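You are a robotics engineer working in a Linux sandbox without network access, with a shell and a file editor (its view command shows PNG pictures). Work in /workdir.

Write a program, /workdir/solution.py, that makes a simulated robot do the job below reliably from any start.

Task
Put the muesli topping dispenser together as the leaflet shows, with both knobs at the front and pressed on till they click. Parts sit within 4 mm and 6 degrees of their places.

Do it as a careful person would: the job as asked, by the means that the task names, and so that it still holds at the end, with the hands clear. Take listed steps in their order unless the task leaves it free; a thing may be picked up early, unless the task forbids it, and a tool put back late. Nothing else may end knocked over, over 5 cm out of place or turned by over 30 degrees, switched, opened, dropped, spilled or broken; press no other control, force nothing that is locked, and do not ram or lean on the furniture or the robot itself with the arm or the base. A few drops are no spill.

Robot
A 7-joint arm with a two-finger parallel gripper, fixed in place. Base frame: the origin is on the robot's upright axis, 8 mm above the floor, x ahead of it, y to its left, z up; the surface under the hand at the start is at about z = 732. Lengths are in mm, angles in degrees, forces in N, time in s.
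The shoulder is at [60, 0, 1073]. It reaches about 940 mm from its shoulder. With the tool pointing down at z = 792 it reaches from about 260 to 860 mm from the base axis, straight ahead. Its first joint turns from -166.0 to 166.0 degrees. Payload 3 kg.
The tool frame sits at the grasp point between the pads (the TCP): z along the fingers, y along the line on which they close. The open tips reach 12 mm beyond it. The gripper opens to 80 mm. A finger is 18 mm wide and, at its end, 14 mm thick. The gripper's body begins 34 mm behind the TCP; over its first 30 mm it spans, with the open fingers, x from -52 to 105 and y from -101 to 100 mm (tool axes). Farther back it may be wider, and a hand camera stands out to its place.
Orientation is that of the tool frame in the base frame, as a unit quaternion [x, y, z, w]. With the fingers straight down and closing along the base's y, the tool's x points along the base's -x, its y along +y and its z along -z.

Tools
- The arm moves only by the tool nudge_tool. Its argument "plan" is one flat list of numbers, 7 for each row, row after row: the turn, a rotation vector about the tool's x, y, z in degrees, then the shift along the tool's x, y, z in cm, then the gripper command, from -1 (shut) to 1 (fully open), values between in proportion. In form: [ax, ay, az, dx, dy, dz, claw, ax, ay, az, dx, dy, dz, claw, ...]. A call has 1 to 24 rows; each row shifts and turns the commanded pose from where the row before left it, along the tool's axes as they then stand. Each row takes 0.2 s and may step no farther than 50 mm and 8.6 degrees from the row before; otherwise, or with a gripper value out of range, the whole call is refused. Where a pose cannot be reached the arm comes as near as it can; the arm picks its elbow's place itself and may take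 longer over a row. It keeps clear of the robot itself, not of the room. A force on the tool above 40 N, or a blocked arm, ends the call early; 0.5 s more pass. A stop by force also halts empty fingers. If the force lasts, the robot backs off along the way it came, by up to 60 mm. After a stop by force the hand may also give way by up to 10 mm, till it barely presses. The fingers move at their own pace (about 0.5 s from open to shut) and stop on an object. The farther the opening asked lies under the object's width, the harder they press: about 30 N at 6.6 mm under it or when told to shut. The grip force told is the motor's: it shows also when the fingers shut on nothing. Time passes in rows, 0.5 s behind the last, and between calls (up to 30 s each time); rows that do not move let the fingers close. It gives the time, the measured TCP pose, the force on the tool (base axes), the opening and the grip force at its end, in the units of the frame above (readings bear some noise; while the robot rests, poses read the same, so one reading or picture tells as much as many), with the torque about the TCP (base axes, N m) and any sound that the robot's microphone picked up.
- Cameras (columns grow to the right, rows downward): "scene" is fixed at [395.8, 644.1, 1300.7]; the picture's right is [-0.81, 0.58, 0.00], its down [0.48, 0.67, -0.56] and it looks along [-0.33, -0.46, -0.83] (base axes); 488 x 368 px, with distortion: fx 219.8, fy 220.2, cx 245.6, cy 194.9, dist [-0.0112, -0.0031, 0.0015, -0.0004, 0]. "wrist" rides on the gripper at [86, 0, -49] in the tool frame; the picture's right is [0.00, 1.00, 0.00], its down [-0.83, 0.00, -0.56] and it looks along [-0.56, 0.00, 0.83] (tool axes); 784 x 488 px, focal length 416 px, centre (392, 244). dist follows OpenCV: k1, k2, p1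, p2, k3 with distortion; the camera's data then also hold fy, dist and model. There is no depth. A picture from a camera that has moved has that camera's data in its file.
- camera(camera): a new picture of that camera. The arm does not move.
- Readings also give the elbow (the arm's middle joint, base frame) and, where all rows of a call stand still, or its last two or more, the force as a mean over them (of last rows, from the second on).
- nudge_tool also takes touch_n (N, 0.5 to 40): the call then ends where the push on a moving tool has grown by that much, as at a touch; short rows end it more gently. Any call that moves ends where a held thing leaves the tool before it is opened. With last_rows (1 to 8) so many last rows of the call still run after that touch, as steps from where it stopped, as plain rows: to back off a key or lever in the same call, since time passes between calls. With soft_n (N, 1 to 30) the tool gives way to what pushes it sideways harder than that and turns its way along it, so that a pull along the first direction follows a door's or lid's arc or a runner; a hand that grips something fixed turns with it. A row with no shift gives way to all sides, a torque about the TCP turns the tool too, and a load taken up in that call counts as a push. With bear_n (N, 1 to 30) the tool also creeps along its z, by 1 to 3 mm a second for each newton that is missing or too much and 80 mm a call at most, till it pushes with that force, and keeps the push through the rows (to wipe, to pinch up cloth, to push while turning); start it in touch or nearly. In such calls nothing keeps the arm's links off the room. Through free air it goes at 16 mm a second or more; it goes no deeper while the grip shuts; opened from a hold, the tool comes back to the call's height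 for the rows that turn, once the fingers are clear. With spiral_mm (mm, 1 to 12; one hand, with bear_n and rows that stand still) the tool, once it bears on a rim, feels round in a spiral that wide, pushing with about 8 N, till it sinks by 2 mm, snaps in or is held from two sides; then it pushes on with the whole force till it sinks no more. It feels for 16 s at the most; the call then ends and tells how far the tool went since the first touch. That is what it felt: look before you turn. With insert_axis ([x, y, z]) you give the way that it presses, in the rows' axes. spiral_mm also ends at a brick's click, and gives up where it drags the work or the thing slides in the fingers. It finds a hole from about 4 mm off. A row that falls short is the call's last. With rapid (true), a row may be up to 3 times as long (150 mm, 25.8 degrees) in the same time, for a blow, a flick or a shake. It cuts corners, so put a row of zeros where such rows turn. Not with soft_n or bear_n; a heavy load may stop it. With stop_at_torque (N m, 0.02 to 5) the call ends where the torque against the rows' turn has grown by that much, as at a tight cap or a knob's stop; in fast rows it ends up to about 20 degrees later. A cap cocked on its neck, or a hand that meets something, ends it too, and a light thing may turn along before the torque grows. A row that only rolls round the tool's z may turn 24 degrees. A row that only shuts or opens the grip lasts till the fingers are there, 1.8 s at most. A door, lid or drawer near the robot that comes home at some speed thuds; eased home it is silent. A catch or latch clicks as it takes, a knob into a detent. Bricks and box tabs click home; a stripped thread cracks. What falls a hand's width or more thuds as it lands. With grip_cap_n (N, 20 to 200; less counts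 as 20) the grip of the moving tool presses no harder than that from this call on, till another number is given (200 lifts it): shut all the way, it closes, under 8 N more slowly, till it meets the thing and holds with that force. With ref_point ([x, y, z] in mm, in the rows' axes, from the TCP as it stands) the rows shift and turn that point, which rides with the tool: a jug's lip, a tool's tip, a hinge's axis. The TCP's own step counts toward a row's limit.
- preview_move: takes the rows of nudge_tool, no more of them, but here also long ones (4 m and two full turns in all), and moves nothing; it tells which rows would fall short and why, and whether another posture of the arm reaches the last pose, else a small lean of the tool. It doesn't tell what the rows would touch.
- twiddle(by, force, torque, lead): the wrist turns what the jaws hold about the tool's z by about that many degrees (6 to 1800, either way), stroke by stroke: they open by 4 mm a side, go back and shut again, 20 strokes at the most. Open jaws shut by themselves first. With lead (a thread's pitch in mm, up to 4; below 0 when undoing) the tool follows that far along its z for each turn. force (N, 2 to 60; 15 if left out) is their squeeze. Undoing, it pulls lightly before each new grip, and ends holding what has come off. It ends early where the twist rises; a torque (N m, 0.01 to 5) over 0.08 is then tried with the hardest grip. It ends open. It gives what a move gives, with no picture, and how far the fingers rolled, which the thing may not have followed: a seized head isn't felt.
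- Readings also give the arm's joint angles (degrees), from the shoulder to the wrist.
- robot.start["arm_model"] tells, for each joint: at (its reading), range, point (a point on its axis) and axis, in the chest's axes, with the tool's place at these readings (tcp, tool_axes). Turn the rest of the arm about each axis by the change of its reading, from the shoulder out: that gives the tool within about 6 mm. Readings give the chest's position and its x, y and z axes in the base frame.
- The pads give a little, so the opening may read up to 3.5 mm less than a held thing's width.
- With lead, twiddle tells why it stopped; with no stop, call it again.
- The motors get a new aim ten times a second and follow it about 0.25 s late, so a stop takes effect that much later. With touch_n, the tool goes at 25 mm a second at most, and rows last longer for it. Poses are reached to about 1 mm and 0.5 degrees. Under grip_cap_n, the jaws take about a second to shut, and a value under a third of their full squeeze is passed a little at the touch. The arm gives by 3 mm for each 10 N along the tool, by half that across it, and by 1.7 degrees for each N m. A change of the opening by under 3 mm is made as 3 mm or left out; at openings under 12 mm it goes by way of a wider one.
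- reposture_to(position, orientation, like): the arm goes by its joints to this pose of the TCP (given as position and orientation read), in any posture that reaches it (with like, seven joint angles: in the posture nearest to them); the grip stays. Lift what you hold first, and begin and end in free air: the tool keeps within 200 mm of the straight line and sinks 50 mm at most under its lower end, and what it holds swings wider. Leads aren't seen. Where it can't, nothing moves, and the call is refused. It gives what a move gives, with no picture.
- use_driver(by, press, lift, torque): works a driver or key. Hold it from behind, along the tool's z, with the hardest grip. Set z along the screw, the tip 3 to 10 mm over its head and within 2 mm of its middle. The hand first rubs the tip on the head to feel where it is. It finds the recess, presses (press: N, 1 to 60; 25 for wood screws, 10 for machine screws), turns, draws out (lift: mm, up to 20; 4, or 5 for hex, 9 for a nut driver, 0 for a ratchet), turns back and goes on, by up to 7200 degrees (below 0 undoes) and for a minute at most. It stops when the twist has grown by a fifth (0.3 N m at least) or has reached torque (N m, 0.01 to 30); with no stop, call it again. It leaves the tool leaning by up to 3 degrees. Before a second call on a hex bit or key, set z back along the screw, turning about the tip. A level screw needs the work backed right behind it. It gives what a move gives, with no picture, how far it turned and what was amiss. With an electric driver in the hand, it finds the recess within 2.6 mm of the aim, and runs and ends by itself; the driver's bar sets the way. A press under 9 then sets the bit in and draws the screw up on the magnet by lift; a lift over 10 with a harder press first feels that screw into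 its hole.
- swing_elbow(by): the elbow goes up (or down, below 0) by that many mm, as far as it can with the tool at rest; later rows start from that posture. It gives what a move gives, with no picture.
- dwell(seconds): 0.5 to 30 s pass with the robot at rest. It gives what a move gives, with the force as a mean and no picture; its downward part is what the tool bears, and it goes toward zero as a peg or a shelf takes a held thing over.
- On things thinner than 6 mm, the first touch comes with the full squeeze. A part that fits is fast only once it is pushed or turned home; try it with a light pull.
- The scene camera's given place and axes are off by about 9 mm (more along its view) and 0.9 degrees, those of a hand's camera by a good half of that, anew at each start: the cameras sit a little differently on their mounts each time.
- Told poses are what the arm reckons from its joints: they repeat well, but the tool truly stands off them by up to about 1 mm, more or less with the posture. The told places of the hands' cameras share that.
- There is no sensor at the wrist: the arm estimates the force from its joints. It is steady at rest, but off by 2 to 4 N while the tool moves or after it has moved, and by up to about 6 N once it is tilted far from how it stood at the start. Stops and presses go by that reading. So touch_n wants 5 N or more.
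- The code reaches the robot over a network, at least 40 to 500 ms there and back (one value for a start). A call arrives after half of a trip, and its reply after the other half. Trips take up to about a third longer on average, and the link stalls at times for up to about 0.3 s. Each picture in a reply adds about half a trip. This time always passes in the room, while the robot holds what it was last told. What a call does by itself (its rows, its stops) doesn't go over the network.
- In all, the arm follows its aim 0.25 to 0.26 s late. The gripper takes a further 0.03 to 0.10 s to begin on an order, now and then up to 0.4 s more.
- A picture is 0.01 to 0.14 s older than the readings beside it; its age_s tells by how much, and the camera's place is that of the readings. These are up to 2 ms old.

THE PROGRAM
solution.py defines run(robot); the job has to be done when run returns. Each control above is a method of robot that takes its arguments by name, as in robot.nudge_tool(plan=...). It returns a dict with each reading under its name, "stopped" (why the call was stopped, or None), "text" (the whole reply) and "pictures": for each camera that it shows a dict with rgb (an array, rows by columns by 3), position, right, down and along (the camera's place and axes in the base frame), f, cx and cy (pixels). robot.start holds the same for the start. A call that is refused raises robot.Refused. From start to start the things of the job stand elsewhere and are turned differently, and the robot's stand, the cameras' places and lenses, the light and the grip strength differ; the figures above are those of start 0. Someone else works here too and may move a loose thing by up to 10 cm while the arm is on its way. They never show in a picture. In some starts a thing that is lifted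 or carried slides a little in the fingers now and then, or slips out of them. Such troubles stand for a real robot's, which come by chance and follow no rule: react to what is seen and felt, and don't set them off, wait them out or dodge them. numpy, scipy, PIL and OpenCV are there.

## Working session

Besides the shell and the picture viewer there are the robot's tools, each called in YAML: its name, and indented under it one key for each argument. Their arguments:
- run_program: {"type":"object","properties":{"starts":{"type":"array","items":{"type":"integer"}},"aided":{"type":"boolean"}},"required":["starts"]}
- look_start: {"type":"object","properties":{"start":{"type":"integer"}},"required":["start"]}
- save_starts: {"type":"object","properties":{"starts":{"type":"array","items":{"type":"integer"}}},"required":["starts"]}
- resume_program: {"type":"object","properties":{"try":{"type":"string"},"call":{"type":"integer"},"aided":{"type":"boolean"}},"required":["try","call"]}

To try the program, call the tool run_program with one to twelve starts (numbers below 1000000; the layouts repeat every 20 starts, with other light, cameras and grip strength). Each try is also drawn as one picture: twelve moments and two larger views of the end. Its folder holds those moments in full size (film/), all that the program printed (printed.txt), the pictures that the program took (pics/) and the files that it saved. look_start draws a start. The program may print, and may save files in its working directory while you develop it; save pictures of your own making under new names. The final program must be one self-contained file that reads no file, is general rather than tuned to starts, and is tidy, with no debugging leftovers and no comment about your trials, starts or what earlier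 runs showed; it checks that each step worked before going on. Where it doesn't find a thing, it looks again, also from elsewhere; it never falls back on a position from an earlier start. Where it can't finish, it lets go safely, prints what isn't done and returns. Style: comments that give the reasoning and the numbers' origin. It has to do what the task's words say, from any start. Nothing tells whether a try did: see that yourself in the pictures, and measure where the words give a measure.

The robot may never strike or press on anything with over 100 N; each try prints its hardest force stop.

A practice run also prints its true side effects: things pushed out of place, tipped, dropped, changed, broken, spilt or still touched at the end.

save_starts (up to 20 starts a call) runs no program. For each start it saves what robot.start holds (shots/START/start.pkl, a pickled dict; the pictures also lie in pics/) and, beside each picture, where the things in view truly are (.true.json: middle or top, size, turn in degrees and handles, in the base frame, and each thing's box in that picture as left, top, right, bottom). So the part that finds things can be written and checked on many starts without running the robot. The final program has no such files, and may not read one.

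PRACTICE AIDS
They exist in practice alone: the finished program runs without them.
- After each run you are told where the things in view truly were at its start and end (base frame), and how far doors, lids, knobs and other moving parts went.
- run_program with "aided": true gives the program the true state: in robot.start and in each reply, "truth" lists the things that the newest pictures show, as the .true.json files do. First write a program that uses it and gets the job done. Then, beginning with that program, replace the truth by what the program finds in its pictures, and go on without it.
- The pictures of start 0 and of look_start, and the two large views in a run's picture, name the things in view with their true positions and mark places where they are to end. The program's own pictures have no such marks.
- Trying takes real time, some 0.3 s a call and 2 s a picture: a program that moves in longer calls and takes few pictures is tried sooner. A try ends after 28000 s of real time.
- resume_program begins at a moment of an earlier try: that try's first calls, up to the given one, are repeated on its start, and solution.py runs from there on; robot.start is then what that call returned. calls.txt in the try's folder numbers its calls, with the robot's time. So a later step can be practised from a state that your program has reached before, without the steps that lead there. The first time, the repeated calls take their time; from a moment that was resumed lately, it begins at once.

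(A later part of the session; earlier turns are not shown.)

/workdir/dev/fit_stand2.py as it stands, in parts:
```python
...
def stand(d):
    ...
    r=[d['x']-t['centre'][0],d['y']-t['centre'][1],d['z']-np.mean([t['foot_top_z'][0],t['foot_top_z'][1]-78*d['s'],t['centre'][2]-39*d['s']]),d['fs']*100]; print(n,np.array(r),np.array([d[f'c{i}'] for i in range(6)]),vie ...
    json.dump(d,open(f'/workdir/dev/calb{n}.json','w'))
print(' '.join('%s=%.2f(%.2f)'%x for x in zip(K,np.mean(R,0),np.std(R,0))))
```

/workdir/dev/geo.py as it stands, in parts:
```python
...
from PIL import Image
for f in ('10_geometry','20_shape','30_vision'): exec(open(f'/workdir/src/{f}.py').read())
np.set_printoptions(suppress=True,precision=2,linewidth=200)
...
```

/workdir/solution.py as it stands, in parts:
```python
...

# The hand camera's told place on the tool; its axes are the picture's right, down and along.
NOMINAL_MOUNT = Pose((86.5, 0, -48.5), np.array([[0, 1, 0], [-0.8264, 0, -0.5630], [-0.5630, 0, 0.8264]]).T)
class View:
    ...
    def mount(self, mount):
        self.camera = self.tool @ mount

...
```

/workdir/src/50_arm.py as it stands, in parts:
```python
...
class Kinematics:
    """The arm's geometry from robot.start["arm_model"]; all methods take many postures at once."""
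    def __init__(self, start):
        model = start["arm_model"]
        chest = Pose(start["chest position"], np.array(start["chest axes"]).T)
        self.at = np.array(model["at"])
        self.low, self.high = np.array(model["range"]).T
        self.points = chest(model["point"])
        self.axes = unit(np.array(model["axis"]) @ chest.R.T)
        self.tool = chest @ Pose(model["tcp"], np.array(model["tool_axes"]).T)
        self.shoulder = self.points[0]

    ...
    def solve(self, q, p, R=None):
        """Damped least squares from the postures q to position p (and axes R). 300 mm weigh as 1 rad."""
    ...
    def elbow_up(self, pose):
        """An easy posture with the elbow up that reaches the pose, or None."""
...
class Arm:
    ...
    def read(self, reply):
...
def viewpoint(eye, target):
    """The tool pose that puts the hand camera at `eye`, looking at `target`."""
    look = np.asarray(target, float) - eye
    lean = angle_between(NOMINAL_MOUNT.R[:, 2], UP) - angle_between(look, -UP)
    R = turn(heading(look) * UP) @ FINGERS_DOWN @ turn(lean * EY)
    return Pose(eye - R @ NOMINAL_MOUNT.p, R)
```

View /tmp/a.png

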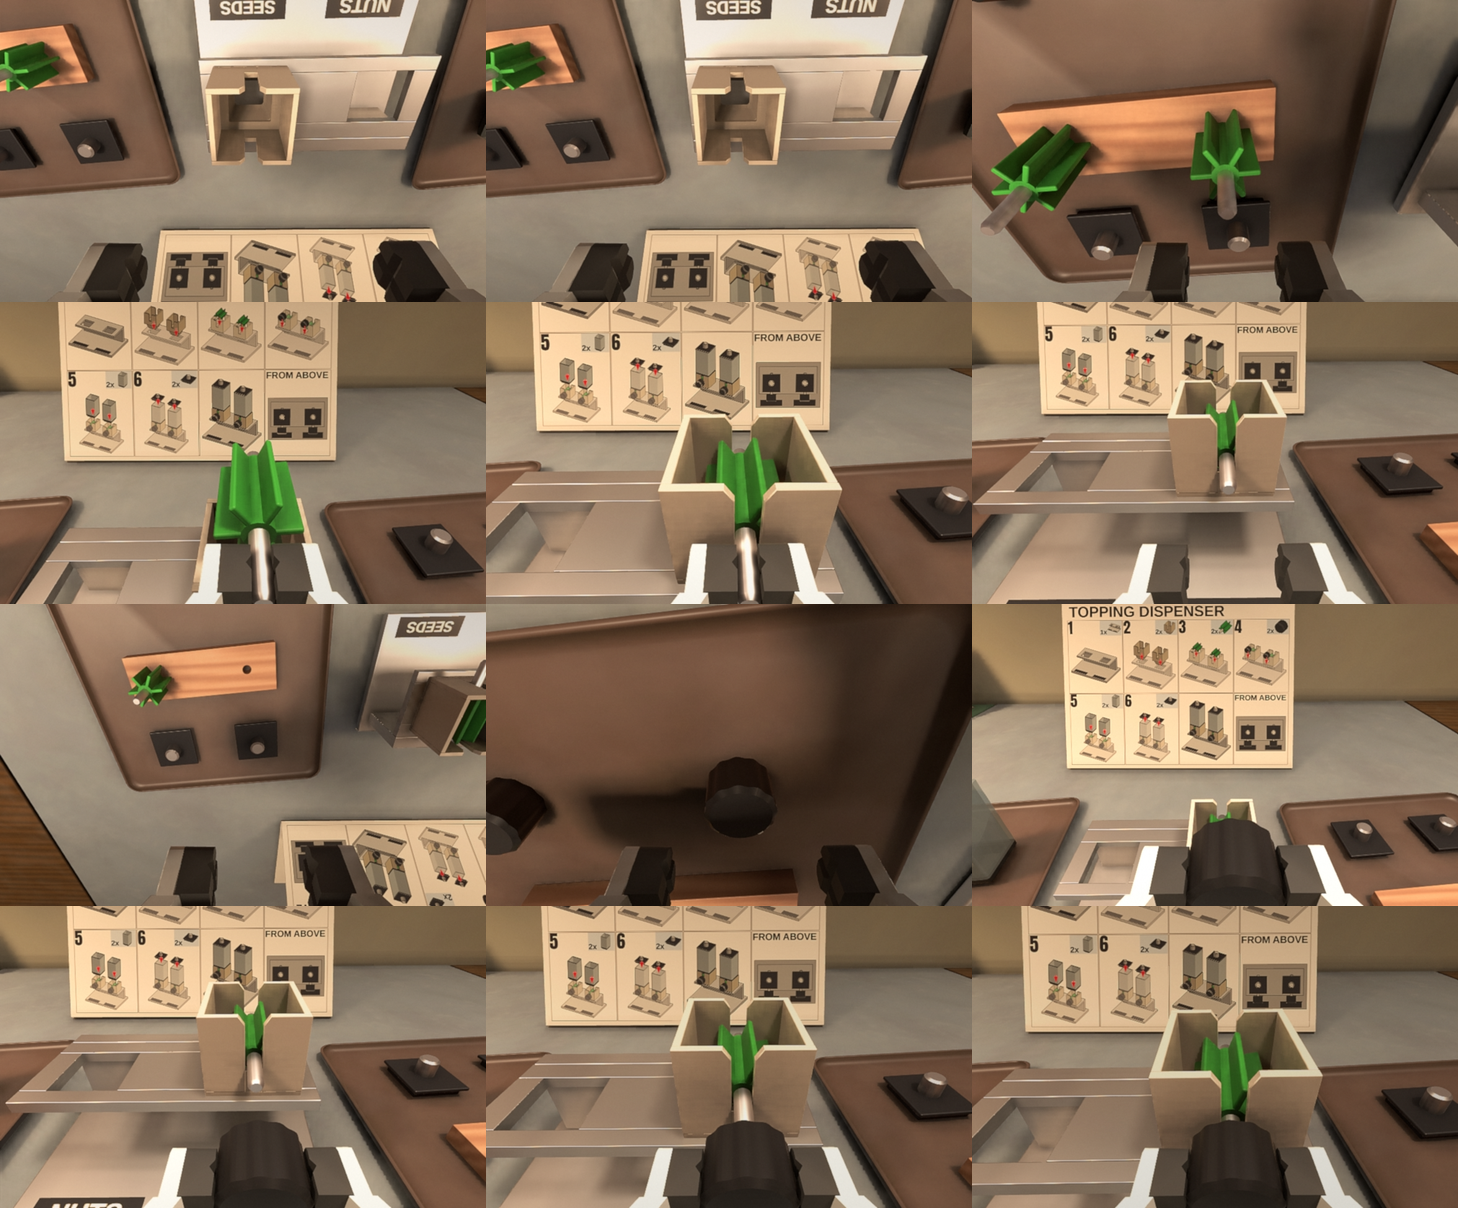

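```bash
cd /workdir && mkdir -p dev/old && cp src/*.py dev/old/ && sed -i 's#/workdir/src/{f}#/workdir/dev/old/{f}#' dev/geo.py && cat > src/10_geometry.py <<'EOF'
import itertools
from functools import cached_property

import cv2
import numpy as np
from scipy.ndimage import maximum_filter
from scipy.spatial.transform import Rotation

# ---------------------------------------------------------------- geometry

EX, EY, UP = np.eye(3)


def unit(v):
    v = np.asarray(v, float)
    return v / np.maximum(np.linalg.norm(v, axis=-1, keepdims=True), 1e-9)


def turn(rotvec):
    """Rotation matrix of a rotation vector in degrees."""
    return Rotation.from_rotvec(rotvec, degrees=True).as_matrix()


def rotvec_of(R):
    return Rotation.from_matrix(R).as_rotvec(degrees=True)


def heading(v):
    return float(np.degrees(np.arctan2(v[1], v[0])))


def wrap(angle, period=360.0):
    return (angle + period / 2) % period - period / 2


def angle_between(a, b):
    return float(np.degrees(np.arccos(np.clip(unit(a) @ unit(b), -1, 1))))


def turn_onto(a, b):
    """The smallest rotation that takes direction a to direction b."""
    return turn(unit(np.cross(a, b)) * angle_between(a, b))


class Pose:
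    """A rigid transform. `a @ b` chains two, calling one maps points."""

    def __init__(self, p=(0, 0, 0), R=None):
        self.p = np.array(p, float)
        self.R = np.eye(3) if R is None else np.array(R, float)

    def __matmul__(self, other):
        return Pose(self.p + self.R @ other.p, self.R @ other.R)

    def __call__(self, points):
        return np.asarray(points, float) @ self.R.T + self.p

    def inv(self):
        return Pose(-self.p @ self.R, self.R.T)

    def moved(self, shift):
        return Pose(self.p + shift, self.R)

    def rolled(self, angle):
        """Turned about its own z."""
        return Pose(self.p, self.R @ turn(angle * UP))

    def gap(self, other):
        return float(np.linalg.norm(self.p - other.p))

    def angle_to(self, other):
        return float(np.degrees(np.arccos(np.clip((np.sum(self.R * other.R) - 1) / 2, -1, 1))))


class Boxes:
    """Oriented boxes, one a row: centre, half sizes, axes."""

    def __init__(self, rows=()):
        self.rows = np.reshape(rows, (-1, 15)).astype(float)
        self.centres, self.halves = self.rows[:, :3], self.rows[:, 3:6]
        self.axes = self.rows[:, 6:].reshape(-1, 3, 3)

    def __add__(self, other):
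        return Boxes(np.vstack([self.rows, other.rows]))

    def placed(self, pose, scale=1.0, grow=0.0):
        axes = (pose.R @ self.axes).reshape(-1, 9)
        return Boxes(np.hstack([pose(self.centres * scale), self.halves * scale + grow, axes]))

    def hide(self, points, eye):
        """Which points lie behind a box. Boxes count 0.4 mm smaller, so as not to hide their own edges."""
        start = (eye - self.centres)[:, None] @ self.axes
        ray = (points - eye) @ self.axes + 1e-9
        half = self.halves[:, None] - 0.4
        a, b = (-half - start) / ray, (half - start) / ray
        enter, leave = np.minimum(a, b).max(2), np.maximum(a, b).min(2)
        return np.any((enter < leave) & (enter < 1) & (leave > 0), axis=0)

    def span(self, direction):
        """Least and greatest extent along a direction."""
        radii = (np.abs(direction @ self.axes) * self.halves).sum(1)
        return (self.centres @ direction - radii).min(), (self.centres @ direction + radii).max()

    def clearance(self, other):
        """The smallest gap to the other boxes, by the separating axis test; below 0 they overlap."""
        i, j = np.indices((len(self.rows), len(other.rows))).reshape(2, -1)
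        A, B = self.axes[i].transpose(0, 2, 1), other.axes[j].transpose(0, 2, 1)
        tests = np.concatenate([A, B, unit(np.cross(A[:, :, None], B[:, None]).reshape(-1, 9, 3) + 1e-6)], 1)
        gaps = (np.abs(tests @ (self.centres[i] - other.centres[j])[..., None])
                - np.abs(tests @ self.axes[i]) @ self.halves[i, :, None]
                - np.abs(tests @ other.axes[j]) @ other.halves[j, :, None])
        return float(gaps.max(1).min(initial=1e3))


def box(x0, x1, y0, y1, z0, z1, yaw=0.0):
    low, high, R = np.array([x0, y0, z0]), np.array([x1, y1, z1]), turn(yaw * UP)
    return Boxes([*R @ (low + high) / 2, *np.abs(high - low) / 2, *R.ravel()])


def post(half, z0, z1):
    return box(-half, half, -half, half, z0, z1)


EOF
cat > src/20_shape.py <<'EOF'
# ---------------------------------------------------------------- the parts
#
# Sizes are those of the kit at scale 1, measured by fitting these edges to hand camera pictures.
# The kit as a whole is a few percent larger or smaller; that scale is measured on the stand.
# A shape's origin is the middle of its foot, and z points up when it stands on the tray.

SHELF_TOP = 78
BAY_X, BAY_Y = 52, 5  # middles of the shelf's two holes; the stand's front is its -y
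HALF = 28  # half the width of chute, hopper and lid
SPOUT, COLLAR, PLUG = 22, 12, 8  # how deep chute, hopper and lid sink into what bears them
AXLE_HEIGHT = 44  # of a wheel's axis over its chute's foot: slots end at 40, the shaft's radius is 4
PADDLES = (10, 54)  # along the wheel, from the end of its short stub
KNOB_BORE = 14  # how far a knob that has clicked is on its shaft


class Shape:
    """The edges that a camera can see on a thing, boxes that block the view, and a hull to stay out of.

    An edge sample is a row: point, direction, radius. A radius other than 0 marks the outline
    of a cylinder, which lies that far beside the axis whatever the viewpoint.
    """

    def __init__(self, height, period, hull, spacing):
        self.height = height
        self.period = period  # it looks the same again after this turn about z
        self.hull = hull
        self.spacing = spacing
        self.edges = np.zeros((0, 7))
        self.solid = Boxes()

    def line(self, a, b, radius=0.0):
        a, b = np.array(a, float), np.array(b, float)
        n = max(1, round(np.linalg.norm(b - a) / self.spacing))
        rows = [[*(a + (b - a) * (i + 0.5) / n), *unit(b - a), radius] for i in range(n)]
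        self.edges = np.vstack([self.edges, rows])

    def rect(self, x0, x1, y0, y1, z, corner=0.0):
        for y in (y0, y1):
            self.line((x0 + corner, y, z), (x1 - corner, y, z))
        for x in (x0, x1):
            self.line((x, y0 + corner, z), (x, y1 - corner, z))

    def square(self, half, z, corner=0.0):
        self.rect(-half, half, -half, half, z, corner)

    def circle(self, radius, z, x=0.0):
        angles = np.linspace(0, 2 * np.pi, max(8, round(2 * np.pi * radius / self.spacing)), endpoint=False)
        rows = [[x + radius * c, radius * s, z, -s, c, 0, 0] for c, s in zip(np.cos(angles), np.sin(angles))]
        self.edges = np.vstack([self.edges, rows])

    def cylinder(self, radius, z0, z1):
        for side in (-1, 1):
            self.line((0, 0, z0), (0, 0, z1), side * radius)
        for yaw in (0, 45, 90, 135):  # four slabs make up the inscribed octagon
            self.solid += box(-0.92 * radius, 0.92 * radius, -0.38 * radius, 0.38 * radius, z0, z1, yaw)


def stand_shape():
    plate, wall = box(-99, 99, -68.7, 68.7, 0, 11.7), box(-90, 90, 42, 56, 0, 77.5)
    shape = Shape(SHELF_TOP, 360, plate + wall + box(-90, 90, -27, 56, 70, SHELF_TOP), spacing=7)
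    under, top, hole = 70.3, 77.5, 21.55  # the shelf's edges are bevelled
    shape.rect(-99, 99, -68.7, 68.7, 11.7)
    shape.solid += plate + wall + box(hole - BAY_X, BAY_X - hole, -26.8, 56, under, top)
    shape.solid += box(-90, 90, -26.8, BAY_Y - hole, under, top) + box(-90, 90, BAY_Y + hole, 56, under, top)
    for z in (under, top):
        shape.rect(-90, 90, -26.8, 56, z)
    for side in (-1, 1):
        x = side * BAY_X
        shape.rect(x - 33.7, x + 33.7, -65.5, -46.1, 13.1)  # the label, which marks the front
        shape.solid += box(x + side * hole, side * 90, -26.8, 56, under, top)
        for z in (under, top):
            shape.rect(x - hole, x + hole, BAY_Y - hole, BAY_Y + hole, z)
    return shape


def chute_shape():
    shape = Shape(72, 180, post(HALF, SPOUT, 72) + post(21, 0, SPOUT), spacing=5)
    inner, slot, mouth, floor = 24.4, 4.75, 10, 25.4
    shape.square(HALF, SPOUT)
    shape.square(17.3, floor, corner=2)
    shape.solid += post(HALF, SPOUT, floor) + post(19, 0, SPOUT)
    for a in (-1, 1):
        shape.solid += box(a * inner, a * HALF, -HALF, HALF, SPOUT, 72)
        shape.solid += box(-HALF, HALF, a * inner, a * HALF, SPOUT, 40)
        for face in (inner, HALF):
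            shape.line((a * face, -face, 72), (a * face, face, 72))
            shape.line((-slot, a * face, 40), (slot, a * face, 40))
    for a, b in itertools.product((-1, 1), repeat=2):  # the four halves of the slotted walls
        shape.line((b * HALF, a * HALF, SPOUT), (b * HALF, a * HALF, 72))
        shape.solid += box(b * slot, b * HALF, a * inner, a * HALF, SPOUT, 67)
        shape.solid += box(b * mouth, b * HALF, a * inner, a * HALF, SPOUT, 72)
        for face in (inner, HALF):
            shape.line((b * slot, a * face, 40), (b * slot, a * face, 67))
            shape.line((b * slot, a * face, 67), (b * mouth, a * face, 72))
            shape.line((b * mouth, a * face, 72), (b * face, a * face, 72))
    return shape


def wheel_shape():
    low, high = PADDLES
    shape = Shape(80, 60, post(17.5, low, high) + post(4, 0, 80), spacing=4)
    shape.cylinder(4, high, 79)
    shape.cylinder(4, 1, low)
    shape.circle(2.8, 80)
    shape.solid += post(5.5, low, high)
    for yaw in range(0, 360, 60):
        R = turn(yaw * UP)
        shape.solid += box(0, 17.2, -1.35, 1.35, low, high, yaw)
        for face in (-1.35, 1.35):
            shape.line(R @ (17.2, face, low), R @ (17.2, face, high))
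            for z in PADDLES:
                shape.line(R @ (8, face, z), R @ (17.2, face, z))
    return shape


def knob_shape():
    shape = Shape(22, 30, post(15.5, 0, 22), spacing=2.5)
    shape.cylinder(15.2, 0, 20)
    shape.circle(15, 0)
    shape.circle(15, 20)
    shape.circle(13.2, 22)  # the face is chamfered; the bore is at the other end
    return shape


def hopper_shape():
    shape = Shape(114, 90, post(HALF, COLLAR, 114) + post(24, 0, COLLAR), spacing=5)
    inner = 24.9
    for half, z in ((HALF, 114), (inner, 114), (HALF, COLLAR + 2.8), (HALF, COLLAR)):
        shape.square(half, z, corner=4)
    for a, b, side in itertools.product((-1, 1), repeat=3):  # outlines of the rounded corners
        shape.line((a * inner, b * inner, COLLAR), (a * inner, b * inner, 114), side * (HALF - inner))
    for yaw in (0, 90):
        shape.solid += box(-inner, inner, -HALF, HALF, COLLAR, 114, yaw)
    return shape


def lid_shape():
    shape = Shape(30, 90, post(HALF, PLUG, 11) + post(24.5, 0, PLUG) + post(9, 11, 30), spacing=4)
    shape.square(27.9, 10.3, corner=2)
    shape.solid += post(27.9, PLUG, 10.3) + post(24, 0, PLUG)
    shape.cylinder(9.1, 11, 27.7)
    shape.circle(9.1, 27.7)
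    shape.circle(7.1, 30)
    return shape


def rest_shape():
    """The wooden block that the wheels stand in."""
    shape = Shape(16, 180, box(-85, 85, -26, 26, 0, 16), spacing=7)
    shape.solid = shape.hull
    shape.rect(-85, 85, -26, 26, 16)
    return shape


SHAPES = {"stand": stand_shape(), "chute": chute_shape(), "wheel": wheel_shape(), "knob": knob_shape(),
          "hopper": hopper_shape(), "lid": lid_shape(), "rest": rest_shape()}


class Thing:
    def __init__(self, kind, pose, scale):
        self.kind, self.shape, self.pose, self.scale = kind, SHAPES[kind], pose, scale

    def at(self, pose):
        return Thing(self.kind, pose, self.scale)

    def point(self, x, y, z):
        return self.pose(np.array([x, y, z]) * self.scale)

    @property
    def middle(self):
        return self.point(0, 0, self.shape.height / 2)

    @property
    def hull(self):
        return self.shape.hull.placed(self.pose, self.scale)

    @property
    def solid(self):
        return self.shape.solid.placed(self.pose, self.scale)

    def outline(self, eye, which=slice(None)):
        """Where its edge samples lie as seen from `eye`, and their directions."""
        edges = self.shape.edges[which]
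        points, directions = self.pose(edges[:, :3] * self.scale), edges[:, 3:6] @ self.pose.R.T
        if edges[:, 6].any():
            points = points + edges[:, 6:] * self.scale * unit(np.cross(directions, points - eye))
        return points, directions


def fingers(width):
    """The fingers in the tool frame: 18 x 14 mm at the tip, thickening to 21 x 27 mm at the root."""
    boxes = Boxes()
    for z0, z1, thick, wide in ((-8, 12, 15, 18), (-20, -8, 22, 21), (-36, -20, 27, 21)):
        for side in (-1, 1):
            boxes += box(-wide / 2, wide / 2, side * width / 2, side * (width / 2 + thick), z0, z1)
    return boxes


# The gripper's body as told, and a generous box for the camera and the wrist behind it.
HAND = box(-52, 105, -101, 101, -64, -34) + box(-60, 125, -104, 104, -200, -64)


EOF
cat > src/30_vision.py <<'EOF'
# ---------------------------------------------------------------- pictures

# The hand camera's told place on the tool; its axes are the picture's right, down and along.
TOLD_MOUNT = Pose((86.4, 0.2, -48.4), turn(-34.25 * EY) @ turn(90 * UP))
HEADINGS = 12  # level edges are sorted by their heading into this many classes


class View:
    """One picture of the hand camera, with its colour gradients."""

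    def __init__(self, picture, tool, mount, blockers):
        self.tool, self.camera = tool, tool @ mount
        self.blockers = blockers.placed(tool, grow=2.0)  # the fingers and what they hold
        self.f = picture["f"]
        self.centre = np.array([picture["cx"], picture["cy"]]) - 0.5
        # In logarithms an edge is as strong in shadow as in light; the 40 keeps the grain of
        # the darkest areas from counting as edges.
        self.colour = cv2.GaussianBlur(np.log(np.asarray(picture["rgb"], np.float32) + 40), (0, 0), 0.6)
        self.size = np.array(self.colour.shape[1::-1])
        self.gx = cv2.Sobel(self.colour, -1, 1, 0, scale=1 / 8)
        self.gy = cv2.Sobel(self.colour, -1, 0, 1, scale=1 / 8)
        # Most of a picture is plain surface, so the median gradient measures the grain.
        self.grain = max(0.003, float(np.median(np.linalg.norm(self.gx[::3, ::3], axis=2))))

    def project(self, points, camera=None):
        camera = camera or self.camera
        q = (points - camera.p) @ camera.R
        return q[..., :2] / np.maximum(q[..., 2:], 1.0) * self.f + self.centre

    def inside(self, uv, margin=3):
        return np.all((uv > margin) & (uv < self.size - 1 - margin), axis=-1)

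    def strength(self, gradient):
        """0 for grain, 1 for a sure edge, however strong."""
        return gradient ** 2 / (gradient ** 2 + (3 * self.grain) ** 2)

    def visible(self, thing, others):
        """Which of a thing's edge samples this picture can show."""
        eye = self.camera.p
        points, directions = thing.outline(eye)
        end_on = np.abs((unit(points - eye) * directions).sum(1)) > 0.97
        hidden = (thing.solid + others + self.blockers).hide(points, eye)
        return self.inside(self.project(points)) & ~end_on & ~hidden

    def edges_near(self, thing, which, reach, camera=None):
        """Looks across each edge sample, `reach` px to both sides.

        Returns the samples' pixels and normals, and the offsets and strengths of the edges met.
        """
        camera = camera or self.camera
        points, directions = thing.outline(camera.p, which)
        uv = self.project(points, camera)
        tangent = unit(self.project(points + directions, camera) - uv)
        normal = tangent[:, ::-1] * (1, -1)
        steps = np.arange(-reach - 1, reach + 2)
        line = uv[:, None] + steps[:, None] * normal[:, None]
        gx = gy = 0
        for side in (-1.5, 0, 1.5):  # averaging along the edge lifts faint ones out of the grain
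            at = (line + side * tangent[:, None]).astype(np.float32)
            gx = gx + cv2.remap(self.gx, at, None, cv2.INTER_LINEAR) / 3
            gy = gy + cv2.remap(self.gy, at, None, cv2.INTER_LINEAR) / 3
        nx, ny = normal[:, :1, None], normal[:, 1:, None]
        across = np.linalg.norm(gx * nx + gy * ny, axis=2)
        along = np.linalg.norm(gx * ny - gy * nx, axis=2)[:, 1:-1]
        left, mid, right = across[:, :-2], across[:, 1:-1], across[:, 2:]
        peak = (mid > left) & (mid >= right) & (along < 0.35 * mid)
        offset = steps[1:-1] + 0.5 * (right - left) / np.maximum(2 * mid - left - right, 1e-9) * peak
        return uv, normal, offset, peak * self.strength(mid)

    @cached_property
    def features(self):
        """For each pixel, 0 to 255: is there an edge of each heading nearby, taken as level; is it green."""
        xx, xy, yy = (cv2.GaussianBlur(np.einsum("ijk,ijk->ij", a, b), (0, 0), 0.9)
                      for a, b in ((self.gx, self.gx), (self.gx, self.gy), (self.gy, self.gy)))
        strength = self.strength(np.sqrt(np.hypot(xx - yy, 2 * xy)))
        angle = np.arctan2(2 * xy, xx - yy) / 2
        nx, ny = np.cos(angle), np.sin(angle)
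        v, u = np.indices(angle.shape)
        nz = -(nx * (u - self.centre[0]) + ny * (v - self.centre[1])) / self.f
        plane = np.dstack([nx, ny, nz]) @ self.camera.R.T  # normal of the plane through eye and edge
        runs = np.round(np.degrees(np.arctan2(plane[..., 0], -plane[..., 1]))).astype(int) % 180
        misfit = wrap(np.arange(180)[:, None] - np.arange(HEADINGS) * 180 / HEADINGS, 180)
        shares = (255 * np.exp(-(misfit / 15) ** 4)).astype(np.float32)
        edges = cv2.dilate((shares[runs] * strength[..., None]).astype(np.uint8), np.ones((3, 3)))
        red, green, blue = self.colour.transpose(2, 0, 1)
        greenness = np.clip((green - np.maximum(red, blue)) / 0.12, 0, 1)
        return cv2.blur(np.dstack([edges, (255 * greenness).astype(np.uint8)]), (3, 3))


def support(thing, views, others):
    """The share of a thing's visible edges that the pictures bear out, and how many samples that rests on."""
    found = [np.zeros(0)]
    for view in views:
        which = view.visible(thing, others)
        if which.any():
            offset, strength = view.edges_near(thing, which, 4)[2:]
            # 0.8 px for the picture and 0.3 mm for the model.
            tolerance = 0.8 + 0.3 * view.f / np.linalg.norm(thing.middle - view.camera.p)
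            found.append((strength * np.exp(-0.5 * (offset / tolerance) ** 2)).max(1))
    found = np.concatenate(found)
    return float(found.sum() / (len(found) + 2)), len(found)


def fit(thing, views, others, shift=(0, 0, 0), tilt=(0, 0, 0), size=0.0, mount=(0, 0), frame=None):
    """Moves a thing's edges onto those in the pictures.

    shift (mm), tilt (degrees) along and about the axes of `frame`, size (a share) and mount (mm,
    degrees of the camera on the tool) tell how unsure each is; 0 holds it fixed.
    Returns the fitted thing and the correction of the camera's mount.
    """
    frame = frame or Pose(thing.middle)
    spread = np.array([*shift, *tilt, size, *np.repeat(mount, 3)], float)
    basis = np.diag(spread)[spread > 0]
    local = frame.inv() @ thing.pose

    def state(x):
        d = x @ basis
        pose = frame @ Pose(d[:3], turn(d[3:6])) @ local
        return Thing(thing.kind, pose, thing.scale * (1 + d[6])), Pose(d[7:10], turn(d[10:]))

    def measure(x, reach):
        """The edges near the samples, and by how many px each unknown moves the samples across them."""
        (now, error), *varied = [state(x + dx) for dx in 0.01 * np.eye(len(x) + 1, len(x), -1)]
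        rows = [(np.zeros((1, len(x))), *np.zeros((2, 1, 2 * reach + 1)))]
        for view in views:
            which = view.visible(now, others)
            if which.any():
                uv, normal, offset, strength = view.edges_near(now, which, reach, view.camera @ error)
                moved = np.array([view.project(t.outline((view.camera @ e).p, which)[0], view.camera @ e)
                                  for t, e in varied])
                rows.append((((moved - uv) * normal).sum(2).T / 0.01, offset, strength))
        return [np.vstack(column) for column in zip(*rows)]

    # Parallel edges make many false minima, so two rounds of random search come first.
    x, rng = np.zeros(len(basis)), np.random.default_rng(0)
    for width, reach in ((1.0, 30), (0.35, 12)):
        J, _, strength = measure(x, reach)
        J, strength = J[::1 + len(J) // 250], strength[::1 + len(J) // 250]
        blur = max(1.2, 0.2 * width * np.linalg.norm(J, axis=1).mean())
        steps = np.arange(2 * reach + 1)
        near = (strength[:, None] * np.exp(-0.5 * ((steps[:, None] - steps) / blur) ** 2)).max(2)
        near[:, [0, -1]] = 0
        trials = rng.normal(0, width, (2500, len(x))) * np.linspace(0, 2, 2500)[:, None] ** 0.5
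        index = np.clip(np.rint(trials @ J.T).astype(int) + reach, 0, 2 * reach)
        scores = near[np.arange(len(J)), index].mean(1) - 0.004 * ((x + trials) ** 2).sum(1)
        x = x + trials[scores.argmax()]
    for tolerances in ((3.0, 2.2, 1.6), (1.6, 1.2, 1.0, 1.0)):
        J, offset, strength = measure(x, 6)
        dx, rows = np.zeros(len(x)), np.arange(len(J))
        for tolerance in tolerances:
            weights = strength * np.exp(-0.5 * ((offset - (J @ dx)[:, None]) / tolerance) ** 2)
            best = weights.argmax(1)
            weighted = J.T * weights[rows, best] / tolerance ** 2
            dx = np.linalg.solve(weighted @ J + np.eye(len(x)), weighted @ offset[rows, best] - x)
        x = x + dx
    return state(x)


class Plan:
    """The pictures' features laid onto level planes over a square of the table."""

    def __init__(self, views, centre, reach, cell=2.0):
        self.views, self.cell = views, cell
        self.corner = np.asarray(centre[:2]) - reach
        self.n = int(2 * reach / cell)
        self.planes = {}

    def plane(self, z):
        """Only what truly lies at height z falls on the same cell in all pictures."""
        z = 3 * round(z / 3)
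        if z not in self.planes:
            xy = self.corner + self.cell * np.indices((self.n, self.n)).transpose(1, 2, 0)
            total, count = 0, 0
            for view in self.views:
                uv = view.project(np.dstack([xy, np.full(xy.shape[:2], z)]))
                total = total + cv2.remap(view.features, uv.astype(np.float32), None, cv2.INTER_NEAREST).astype(np.uint16)
                count = count + view.inside(uv, 0)
            count = np.maximum(count, min(2, len(self.views))).astype(np.uint16)
            self.planes[z] = (total // count[..., None]).astype(np.uint8).transpose(2, 0, 1).copy()
        return self.planes[z]

    def candidates(self, model, levels, count):
        """The likeliest places for `model`, which rests on z = 0, shifted, turned and set on one of the levels."""
        eye = 1e4 * UP
        points, directions = model.outline(eye)
        level = np.flatnonzero((np.abs(directions[:, 2]) < 0.2) & ~model.solid.hide(points + 0.8 * UP, eye))
        level = level[np.linspace(0, len(level) - 1, min(len(level), 70)).astype(int)]
        points, directions = points[level], directions[level]
        radius = np.linalg.norm(points[:, :2], axis=1).max()
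        pad, n = int(radius / self.cell) + 2, self.n
        period = model.shape.period if abs(model.pose.R[2, 2]) > 0.99 else 360
        # Turning by one step moves the outermost edge by two cells.
        yaws = np.linspace(0, period, int(np.ceil(np.radians(period) * radius / 2 / self.cell)), endpoint=False)
        cases = list(itertools.product(levels, yaws))
        best, best_case = np.zeros((2, n - 2 * pad, n - 2 * pad), np.uint16)

        def under(point, feature):
            i, j = np.rint(point[:2] / self.cell).astype(int)
            return self.plane(point[2])[feature, pad + i:n - pad + i, pad + j:n - pad + j]

        for case, (z, yaw) in enumerate(cases):
            pose, score = Pose(z * UP).rolled(yaw), np.zeros_like(best)
            runs = np.degrees(np.arctan2(directions[:, 1], directions[:, 0])) + yaw
            for point, feature in zip(pose(points), np.rint(runs * HEADINGS / 180).astype(int) % HEADINGS):
                score += under(point, feature)
            if model.kind == "wheel":  # its level edges are short, but it is green
                score = score // 255 * under(pose(model.point(0, 0, np.mean(PADDLES))), HEADINGS)
            best_case[score > best] = case
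            np.maximum(best, score, out=best)
        peaks = np.argwhere((best == maximum_filter(best, 1 + int(radius / self.cell))) & (best > 64 * len(points)))
        found = []
        for i, j in sorted(peaks.tolist(), key=lambda peak: -int(best[tuple(peak)]))[:count]:
            z, yaw = cases[best_case[i, j]]
            place = (*self.corner + self.cell * np.array([i + pad, j + pad]), z)
            found.append(model.at(Pose(place).rolled(yaw) @ model.pose))
        return found


EOF
cat > dev/g2.py <<'EOF'
import sys,json,glob,time
from PIL import Image
for f in ('10_geometry','20_shape','30_vision'): exec(compile(open(f'/workdir/src/{f}.py').read(),f'/workdir/src/{f}.py','exec'))
np.set_printoptions(suppress=True,precision=2,linewidth=200)
RUNS=[21,23,26,30,33,34,35,4]
KIND={'dispenser stand':'stand','cream chute':'chute','green paddle wheel':'wheel','black knob':'knob','clear hopper':'hopper','hopper lid':'lid','wheel rest':'rest'}
def loadpic(f):
    d=json.load(open(f[:-4]+'.json')); d['rgb']=np.array(Image.open(f).convert('RGB')); return d
def mkview(f,width=80,err=Pose()):
    p=loadpic(f); told=Pose(p['position'],Rotation.from_matrix(np.array([p['right'],p['down'],p['along']]).T).as_matrix())
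    v=View(p,told@TOLD_MOUNT.inv(),TOLD_MOUNT@err,fingers(width)); v.rgb=p['rgb']; v.file=f; return v
def loadrun(n,cal=True):
    d=json.load(open(f'/workdir/dev/calb{n}.json')); err=Pose([d['c0'],d['c1'],d['c2']],turn([d['c3'],d['c4'],d['c5']])) if cal else Pose()
    m=json.load(open(f'/workdir/runs/015_start{n}/meta.json')); fs=sorted(glob.glob(f'/workdir/runs/015_start{n}/pics/*_wrist.png'))
    m=[dict(tag='start',width=80,truth=m[0]['truth'])]+m; out=[]
    for f,x in zip(fs,m):
        v=mkview(f,x['width'],err); v.tag=x['tag']; v.truth=x['truth']; out.append(v)
    return out,Thing('stand',Pose((d['x'],d['y'],d['z']+.5)).rolled(d['yaw']),d['s']),err
def draw(items,out,cols=3,size=(520,390),crop=True):
    """items: (view, things, others)"""
    M=Image.new('RGB',(size[0]*cols,size[1]*((len(items)+cols-1)//cols)))
    for i,(v,things,others) in enumerate(items):
        U=[np.zeros((0,2))];W=[np.zeros(0)]
        for t in things:
            w=v.visible(t,sum([o.solid for o in things if o is not t],others))
            if w.any():
                uv,_,off,st=v.edges_near(t,w,4); U.append(uv); W.append((st*np.exp(-.5*(off/1.3)**2)).max(1))
        uv=np.vstack(U); w=np.concatenate(W)
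        lo,hi=(uv.min(0)-25,uv.max(0)+25) if crop and len(uv) else (np.zeros(2),v.size); k=min(np.array(size)/(hi-lo)); c=(lo+hi)/2
        T=np.array([[k,0,size[0]/2-k*c[0]],[0,k,size[1]/2-k*c[1]]]); im=cv2.warpAffine((255*(v.rgb/255.)**.7).astype(np.uint8),T,size,flags=cv2.INTER_CUBIC)
        for p,ww in zip(uv@T[:,:2].T+T[:,2],w): cv2.circle(im,tuple(np.round(p).astype(int).tolist()),1,(0,90,255) if ww>.4 else (255,0,0),-1)
        M.paste(Image.fromarray(im),(i%cols*size[0],i//cols*size[1]))
    M.save(out)
EOF
cat > dev/t_stand.py <<'EOF'
exec(open('/workdir/dev/g2.py').read())
def find(v):
    out=[]
    for s in (.95,1.05):
        c=v.camera.p+v.camera.R[:,2]*(740-v.camera.p[2])/v.camera.R[2,2]
        if s<1: P=Plan([v],c,480,3.)
        for t in P.candidates(Thing('stand',Pose(),s),[738],2):
            t=fit(t,[v],Boxes(),(4,4,10),(0,0,2),.03)[0]; out.append((*support(t,[v],Boxes()),t))
    return sorted(out,key=lambda x:-x[0])
for i in range(20):
    f=glob.glob(f'shots/{i}/pics/*wrist.png')[0]; v=mkview(f); T=json.load(open(f[:-4]+'.true.json')); T=T if isinstance(T,list) else list(T.values())[0]
    t=[t for t in T if 'stand' in t['name']]; t0=time.time(); o=find(v)
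    print(i,'%.1fs'%(time.time()-t0),['%.2f/%d'%x[:2] for x in o],(o[0][2].middle-t[0]['centre'],round(wrap(heading(o[0][2].pose.R[:,0])-t[0]['yaw']),1),round(o[0][2].scale*200/t[0]['size'][0],3)) if t and o else None)
EOF
OMP_NUM_THREADS=1 python3 dev/t_stand.py
```

```text
Traceback (most recent call last):
  File "/workdir/dev/t_stand.py", line 12, in <module>
    t=[t for t in T if 'stand' in t['name']]; t0=time.time(); o=find(v)
                  ^
TypeError: 'float' object is not iterable
```

```bash
cd /workdir && head -c 500 shots/1/pics/*wrist.true.json; sed -i "s/list(T.values())\[0\]/[x for x in T.values() if isinstance(x,list)][0]/" dev/t_stand.py;  OMP_NUM_THREADS=1 python3 dev/t_stand.py
```

```text
{"time_s": 0.0, "things": [{"name": "cream chute", "centre": [111.0, 594.0, 777.0], "size": [59.0, 59.0, 76.0], "yaw": 23.0, "tilt": 0, "foot_top_z": [739.0, 815.0], "box": [677, 0, 784, 141]}, {"name": "green paddle wheel", "centre": [522.0, 142.0, 781.0], "size": [37.0, 33.0, 84.0], "yaw": -23.0, "tilt": 0, "foot_top_z": [739.0, 823.0]}, {"name": "clear hopper", "centre": [174.0, 660.0, 799.0], "size": [59.0, 59.0, 120.0], "yaw": -41.0, "tilt": 0, "foot_top_z": [739.0, 859.0], "box": [712, 1230 0.4s ['0.90/309', '0.41/253', '0.39/263', '0.30/264'] (array([ 1.83, -5.42,  3.84]), -0.4, np.float64(0.99))
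1 0.3s ['0.84/298', '0.35/269', '0.35/299', '0.21/274'] (array([ 4.83, -0.09,  0.3 ]), 0.5, np.float64(0.997))
2 0.3s ['0.37/180', '0.36/285', '0.33/276', '0.32/282'] None
3 0.3s ['0.82/300', '0.82/300', '0.34/217', '0.30/298'] (array([-4.73, -2.33,  1.14]), 0.0, np.float64(0.99))
4 0.3s ['0.31/234', '0.28/269', '0.28/277', '0.26/276'] None
5 0.3s ['0.83/279', '0.48/263', '0.34/272', '0.29/214'] (array([ 0.07, -0.87,  1.5 ]), -0.1, np.float64(0.98))
6 0.3s ['0.81/224', '0.41/289', '0.40/227', '0.39/279'] None
7 0.3s ['0.71/300', '0.71/300', '0.31/244', '0.28/224'] None
8 0.3s ['0.92/281', '0.40/260', '0.39/232', '0.34/274'] (array([ 10.16,   0.03, -10.33]), 0.4, np.float64(1.011))
9 0.3s ['0.21/261', '0.20/262', '0.20/278', '0.19/267'] None
10 0.3s ['0.84/234', '0.28/296', '0.23/218', '0.23/265'] None
11 0.3s ['0.80/292', '0.80/292', '0.29/326', '0.27/298'] None
12 0.3s ['0.90/281', '0.45/264', '0.39/301', '0.38/272'] (array([-3.11, -1.89,  4.01]), -0.4, np.float64(0.991))
13 0.3s ['0.81/217', '0.59/205', '0.30/310', '0.24/301'] None
14 0.3s ['0.34/220', '0.33/246', '0.30/247', '0.28/263'] None
15 0.3s ['0.89/207', '0.45/227', '0.34/313', '0.29/292'] None
16 0.3s ['0.84/124', '0.32/300', '0.27/281', '0.27/220'] None
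17 0.3s ['0.86/303', '0.51/263', '0.37/200', '0.37/289'] (array([ 3.42, -5.26, -8.19]), -0.2, np.float64(1.006))
18 0.3s ['0.31/270', '0.30/299', '0.28/273', '0.15/258'] None
19 0.3s ['0.78/248', '0.78/248', '0.25/273', '0.21/271'] None
```

```bash
cd /workdir && cat > dev/t_parts.py <<'EOF'
exec(open('/workdir/dev/g2.py').read())
for n in RUNS:
    V,st0,err0=loadrun(n,False); t0=time.time()
    sv=[v for v in V if v.tag=='stand']; per=[]
    for v in sv:
        P=Plan([v],st0.pose.p,190,3.); c=P.candidates(st0.at(Pose()),[st0.pose.p[2]],1)
        t=fit(c[0],[v],Boxes(),(4,4,10),(1,1,2))[0]; per.append(t)
    # joint
    from scipy.optimize import least_squares
    def res(x):
        t=Thing('stand',Pose(x[:3]).rolled(x[3]),x[4]); e=Pose(x[5:8],turn(x[8:]))
        return np.concatenate([(v.project(t.outline(UP)[0],v.camera@e)-v.project(p.outline(UP)[0]))[::8].ravel() for v,p in zip(sv,per)]+[x[5:8]/5,x[8:]/.5])
    x=least_squares(res,[*per[0].pose.p,heading(per[0].pose.R[:,0]),1,0,0,0,0,0,0]).x
    st=Thing('stand',Pose(x[:3]).rolled(x[3]),x[4]); e=Pose(x[5:8],turn(x[8:]))
    for v in V: v.camera=v.camera@e
    st,e2=fit(st,sv,Boxes(),(1,1,1),(0,0,.3),.003,(1,.1))
    for v in V: v.camera=v.camera@e2
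    print(n,'%.1fs'%(time.time()-t0),st.pose.p-st0.pose.p,round(st.scale/st0.scale,4),(e@e2).p-err0.p,e2.p,'%.2f'%support(st,sv,Boxes())[0])
    T={json.dumps(t) for v in V if 'tray' in v.tag for t in v.truth}; T=[json.loads(t) for t in T]; z=st.pose.p[2]
    for tag,x in (('ctray',-300),('wtray',300)):
        vs=[v for v in V if v.tag==tag]; P=Plan(vs,st.pose((x,0,0)),280); t0=time.time(); line=''
        for kind in ('chute','hopper','wheel','knob','lid','rest'):
            line+=' '+kind[:2]+':'
            for c in P.candidates(Thing(kind,Pose(),st.scale),[z+2,z+11,z+20,z+78*st.scale],4):
                c=fit(c,vs,st.solid,(2,2,5),(0,0,30 if kind=='wheel' else 0 if kind=='knob' else 4))[0]; s,_=support(c,vs,st.solid)
                d=min([np.linalg.norm(c.middle-t['centre']) for t in T if KIND.get(t['name'])==kind])
                line+=(' [%.0f %.1f]'%(100*s,d) if d<12 else ' %.0f'%(100*s))
        print('   %d %.1fs'%(len(vs),time.time()-t0),line)
EOF
OMP_NUM_THREADS=1 python3 dev/t_parts.py
```

```text
21 0.8s [-0.05 -0.03 -0.12] 1.0045 [-1.73 -2.36 -2.71] [-0.05  0.01 -0.2 ] 0.88
   3 1.8s  ch: [85 0.6] [86 0.9] 24 28 ho: [71 1.1] [69 0.6] 41 37 wh: 6 5 4 6 kn: 20 22 19 31 li: 42 38 36 37 re: 40 47 40 37
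   3 1.8s  ch: 18 17 21 20 ho: 27 25 23 26 wh: [69 0.7] [72 0.6] 20 kn: [84 1.0] [81 0.7] 28 22 li: [84 1.3] [83 1.3] 37 37 re: [87 1.4] 54 49 53
23 0.6s [-0.   -0.06  0.25] 1.0038 [-0.3   0.41 -0.94] [ 0.18  0.16 -0.09] 0.88
   3 1.7s  ch: [82 1.9] [76 1.3] 16 25 ho: [71 0.6] [61 0.8] 29 39 wh: 3 3 3 4 kn: 23 22 14 21 li: 45 50 55 42 re: 51 41 32 42
   3 1.6s  ch: 25 18 19 19 ho: 25 27 25 36 wh: [65 1.8] [63 1.3] kn: [81 1.3] [76 2.0] 23 26 li: [76 0.9] [77 1.0] 39 32 re: [88 1.5] 49 36 39
26 0.6s [-0.    0.05 -0.46] 1.0095 [-5.23 -2.    1.95] [-0.11  0.04  0.07] 0.88
   3 1.7s  ch: [66 2.2] [67 1.9] 23 19 ho: [62 1.5] [70 1.6] 28 32 wh: 6 6 6 6 kn: 23 22 21 25 li: 40 47 48 34 re: 53 31 31 34
   3 1.7s  ch: 37 20 22 21 ho: 23 25 24 22 wh: [56 2.2] [55 1.0] [55 1.0] 19 kn: [74 2.2] [72 3.2] 27 28 li: [81 2.4] [74 2.9] 31 32 re: [74 1.9] 45 39 37
30 0.6s [-0.03  0.01  0.75] 0.9851 [ 0.33 -1.41 -1.63] [ 0.16  0.14 -0.14] 0.89
   3 1.6s  ch: [83 1.6] [82 1.1] 25 14 ho: [80 1.1] [61 1.5] 41 27 wh: kn: 22 29 28 19 li: 45 46 54 35 re: 37 53 41 41
   3 1.7s  ch: 15 17 24 19 ho: 30 29 25 30 wh: [72 1.0] [72 1.0] kn: [84 1.9] [84 1.9] 34 27 li: [80 1.1] [85 1.6] 39 35 re: [89 0.8] 45 48 54
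33 0.6s [0.08 0.02 1.2 ] 0.9838 [ 0.04  5.21 -0.97] [-0.05 -0.03 -0.12] 0.88
   3 1.5s  ch: [80 2.1] [79 1.0] 19 19 ho: [75 1.2] [65 0.4] 34 36 wh: kn: 23 18 23 22 li: 50 52 39 46 re: 38 38 41 45
   3 1.8s  ch: 27 16 23 22 ho: 32 30 24 27 wh: [69 1.1] [65 1.0] [65 1.0] 21 kn: [78 1.0] [76 1.7] 22 25 li: [79 1.1] [76 2.2] 41 34 re: [79 0.9] 48 53 46
34 0.6s [-0.11  0.   -0.86] 1.0121 [-7.65  0.03  3.94] [-0.3  -0.    0.04] 0.88
   3 1.7s  ch: [80 1.2] [75 1.5] 26 16 ho: [66 1.5] [65 1.9] 30 27 wh: kn: 23 20 25 21 li: 39 36 34 36 re: 51 42 41 45
   3 1.7s  ch: 38 22 26 20 ho: 29 26 29 16 wh: [65 1.6] [67 2.0] kn: [82 1.3] [83 2.7] 26 23 li: [84 1.5] [80 2.4] 37 31 re: [85 1.6] 49 57 44
35 0.7s [ 21.93  13.36 214.87] -1.6237 [ 300.56   65.26 -437.84] [0. 0. 0.] 0.00Traceback (most recent call last):
  File "/workdir/dev/t_parts.py", line 24, in <module>
    for c in P.candidates(Thing(kind,Pose(),st.scale),[z+2,z+11,z+20,z+78*st.scale],4):
             ~~~~~~~~~~~~^^^^^^^^^^^^^^^^^^^^^^^^^^^^^^^^^^^^^^^^^^^^^^^^^^^^^^^^^^^^^
  File "/workdir/src/30_vision.py", line 189, in candidates
    radius = np.linalg.norm(points[:, :2], axis=1).max()
    return umr_maximum(a, axis, None, out, keepdims, initial, where)
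ValueError: zero-size array to reduction operation maximum which has no identity
```

```bash
cd /workdir && sed -i 's/NOMINAL_MOUNT/TOLD_MOUNT/g' src/50_arm.py && cat > dev/t_design.py <<'EOF'
exec(open('/workdir/dev/g2.py').read()); exec(open('/workdir/src/50_arm.py').read())
import pickle
P=SHAPES['stand'].edges[::6,:3]
def uv(cam,t): q=cam.inv()(t); return (q[:,:2]/q[:,2:]*416).ravel()
def design(E):
    tools=[viewpoint(np.array(e[:3],float),np.array(e[3:] or (0,0,40),float)) for e in E]
    def f(x): return np.concatenate([uv(T@Pose(x[11+6*i:14+6*i],turn(x[14+6*i:17+6*i]))@TOLD_MOUNT@Pose(x[5:8],turn(x[8:11])),Pose(x[:3]).rolled(x[3])(P*(1+x[4]/100))) for i,T in enumerate(tools)])
    n=11+6*len(E); J=np.array([(f(d*1e-3)-f(d*0))/1e-3 for d in np.eye(n)]).T
    G=np.linalg.pinv(J[:,:11])@J[:,11:]*np.tile([.3]*3+[.06]*3,len(E))
    reach=np.zeros(len(E))
    for S,k in ST: reach+=[k.elbow_up(S@T) is not None for T in tools]
    print(np.sqrt((G**2).sum(1)),reach,[int(T.p[2]) for T in tools])
ST=[]
for i in range(20):
    T=json.load(open(glob.glob(f'shots/{i}/pics/*scene.true.json')[0]))['things']; t=[t for t in T if 'stand' in t['name']]
    if t: t=t[0]; ST.append((Pose((*t['centre'][:2],t['foot_top_z'][0])).rolled(t['yaw']),Kinematics(pickle.load(open(f'shots/{i}/start.pkl','rb')))))
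print(len(ST))
design([(0,-150,260),(-130,-90,260),(130,-90,260),(130,30,270),(0,-70,330)])
design([(0,-230,400),(-150,-70,250),(150,-70,250),(0,-100,200)])
design([(0,-230,400),(-130,-30,220),(130,-30,220),(0,-100,200)])
design([(-190,-170,400),(-130,-20,210),(0,-90,200),(130,-20,210),(190,-170,400)])
design([(-190,-170,400),(-130,-20,210),(0,-70,200),(130,-20,210),(190,-170,400),(0,-260,300,0,60,0)])
design([(0,-250,420),(-130,-20,210),(0,-70,200),(130,-20,210),(0,-150,300,0,120,0)])
design([(-190,-190,380,-120,20,30),(-130,-20,210),(0,-70,200),(130,-20,210),(190,-190,380,120,20,30)])
EOF
python3 dev/t_design.py
```

```text
7
[0.22 0.21 1.49 0.79 1.22 2.05 0.69 3.13 0.05 0.43 0.67] [7. 7. 7. 7. 7.] [211, 213, 213, 215, 254]
[0.29 0.27 4.25 0.29 0.33 0.71 2.63 3.9  0.1  0.14 0.25] [7. 7. 7. 7.] [349, 207, 207, 148]
[0.23 0.24 5.86 0.29 0.34 0.6  3.51 5.14 0.09 0.13 0.25] [7. 7. 7. 7.] [349, 175, 175, 148]
[0.21 0.21 3.23 0.22 0.25 0.46 1.91 2.96 0.07 0.09 0.19] [7. 7. 7. 7. 7.] [353, 166, 144, 166, 353]
[0.21 0.2  1.58 0.21 0.24 0.44 0.9  1.68 0.07 0.09 0.19] [7. 7. 7. 7. 7. 6.] [353, 166, 136, 166, 353, 271]
[0.22 0.21 1.63 0.27 0.4  0.5  0.92 1.51 0.07 0.12 0.24] [7. 7. 7. 7. 7.] [370, 166, 136, 166, 263]
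[0.22 0.23 1.9  0.14 0.34 0.39 1.11 1.81 0.07 0.08 0.13] [7. 7. 7. 7. 7.] [328, 166, 136, 166, 328]
```

```bash
cd /workdir && cat > dev/t_f.py <<'EOF'
exec(open('/workdir/dev/g2.py').read())
rows=[]
for n in (21,33):
    V,_,_=loadrun(n); row=[]
    for v in V[3:6]:
        w=2*(v.tool.inv()(v.blockers.centres[1])[1]-7.5)
        c=v.project(v.tool((9,w/2+10,0))); k=3.6; T=np.array([[k,0,260-k*c[0]],[0,k,200-k*c[1]]])
        im=cv2.warpAffine((255*(v.rgb/255.)**.5).astype(np.uint8),T,(520,400),flags=cv2.INTER_CUBIC)
        for y in (0,5,10,15,20):
            for z in (-10,-5,0,5,10):
                p=v.project(v.tool((9,w/2+y,z)))@T[:,:2].T+T[:,2]; cv2.circle(im,tuple(np.round(p).astype(int).tolist()),2,(255,0,0) if y and z else (0,120,255),-1)
        row.append(im)
    rows.append(np.hstack(row))
Image.fromarray(np.vstack(rows)).save('/tmp/a.png')
EOF
python3 dev/t_f.py
```

```text
(no output)
```

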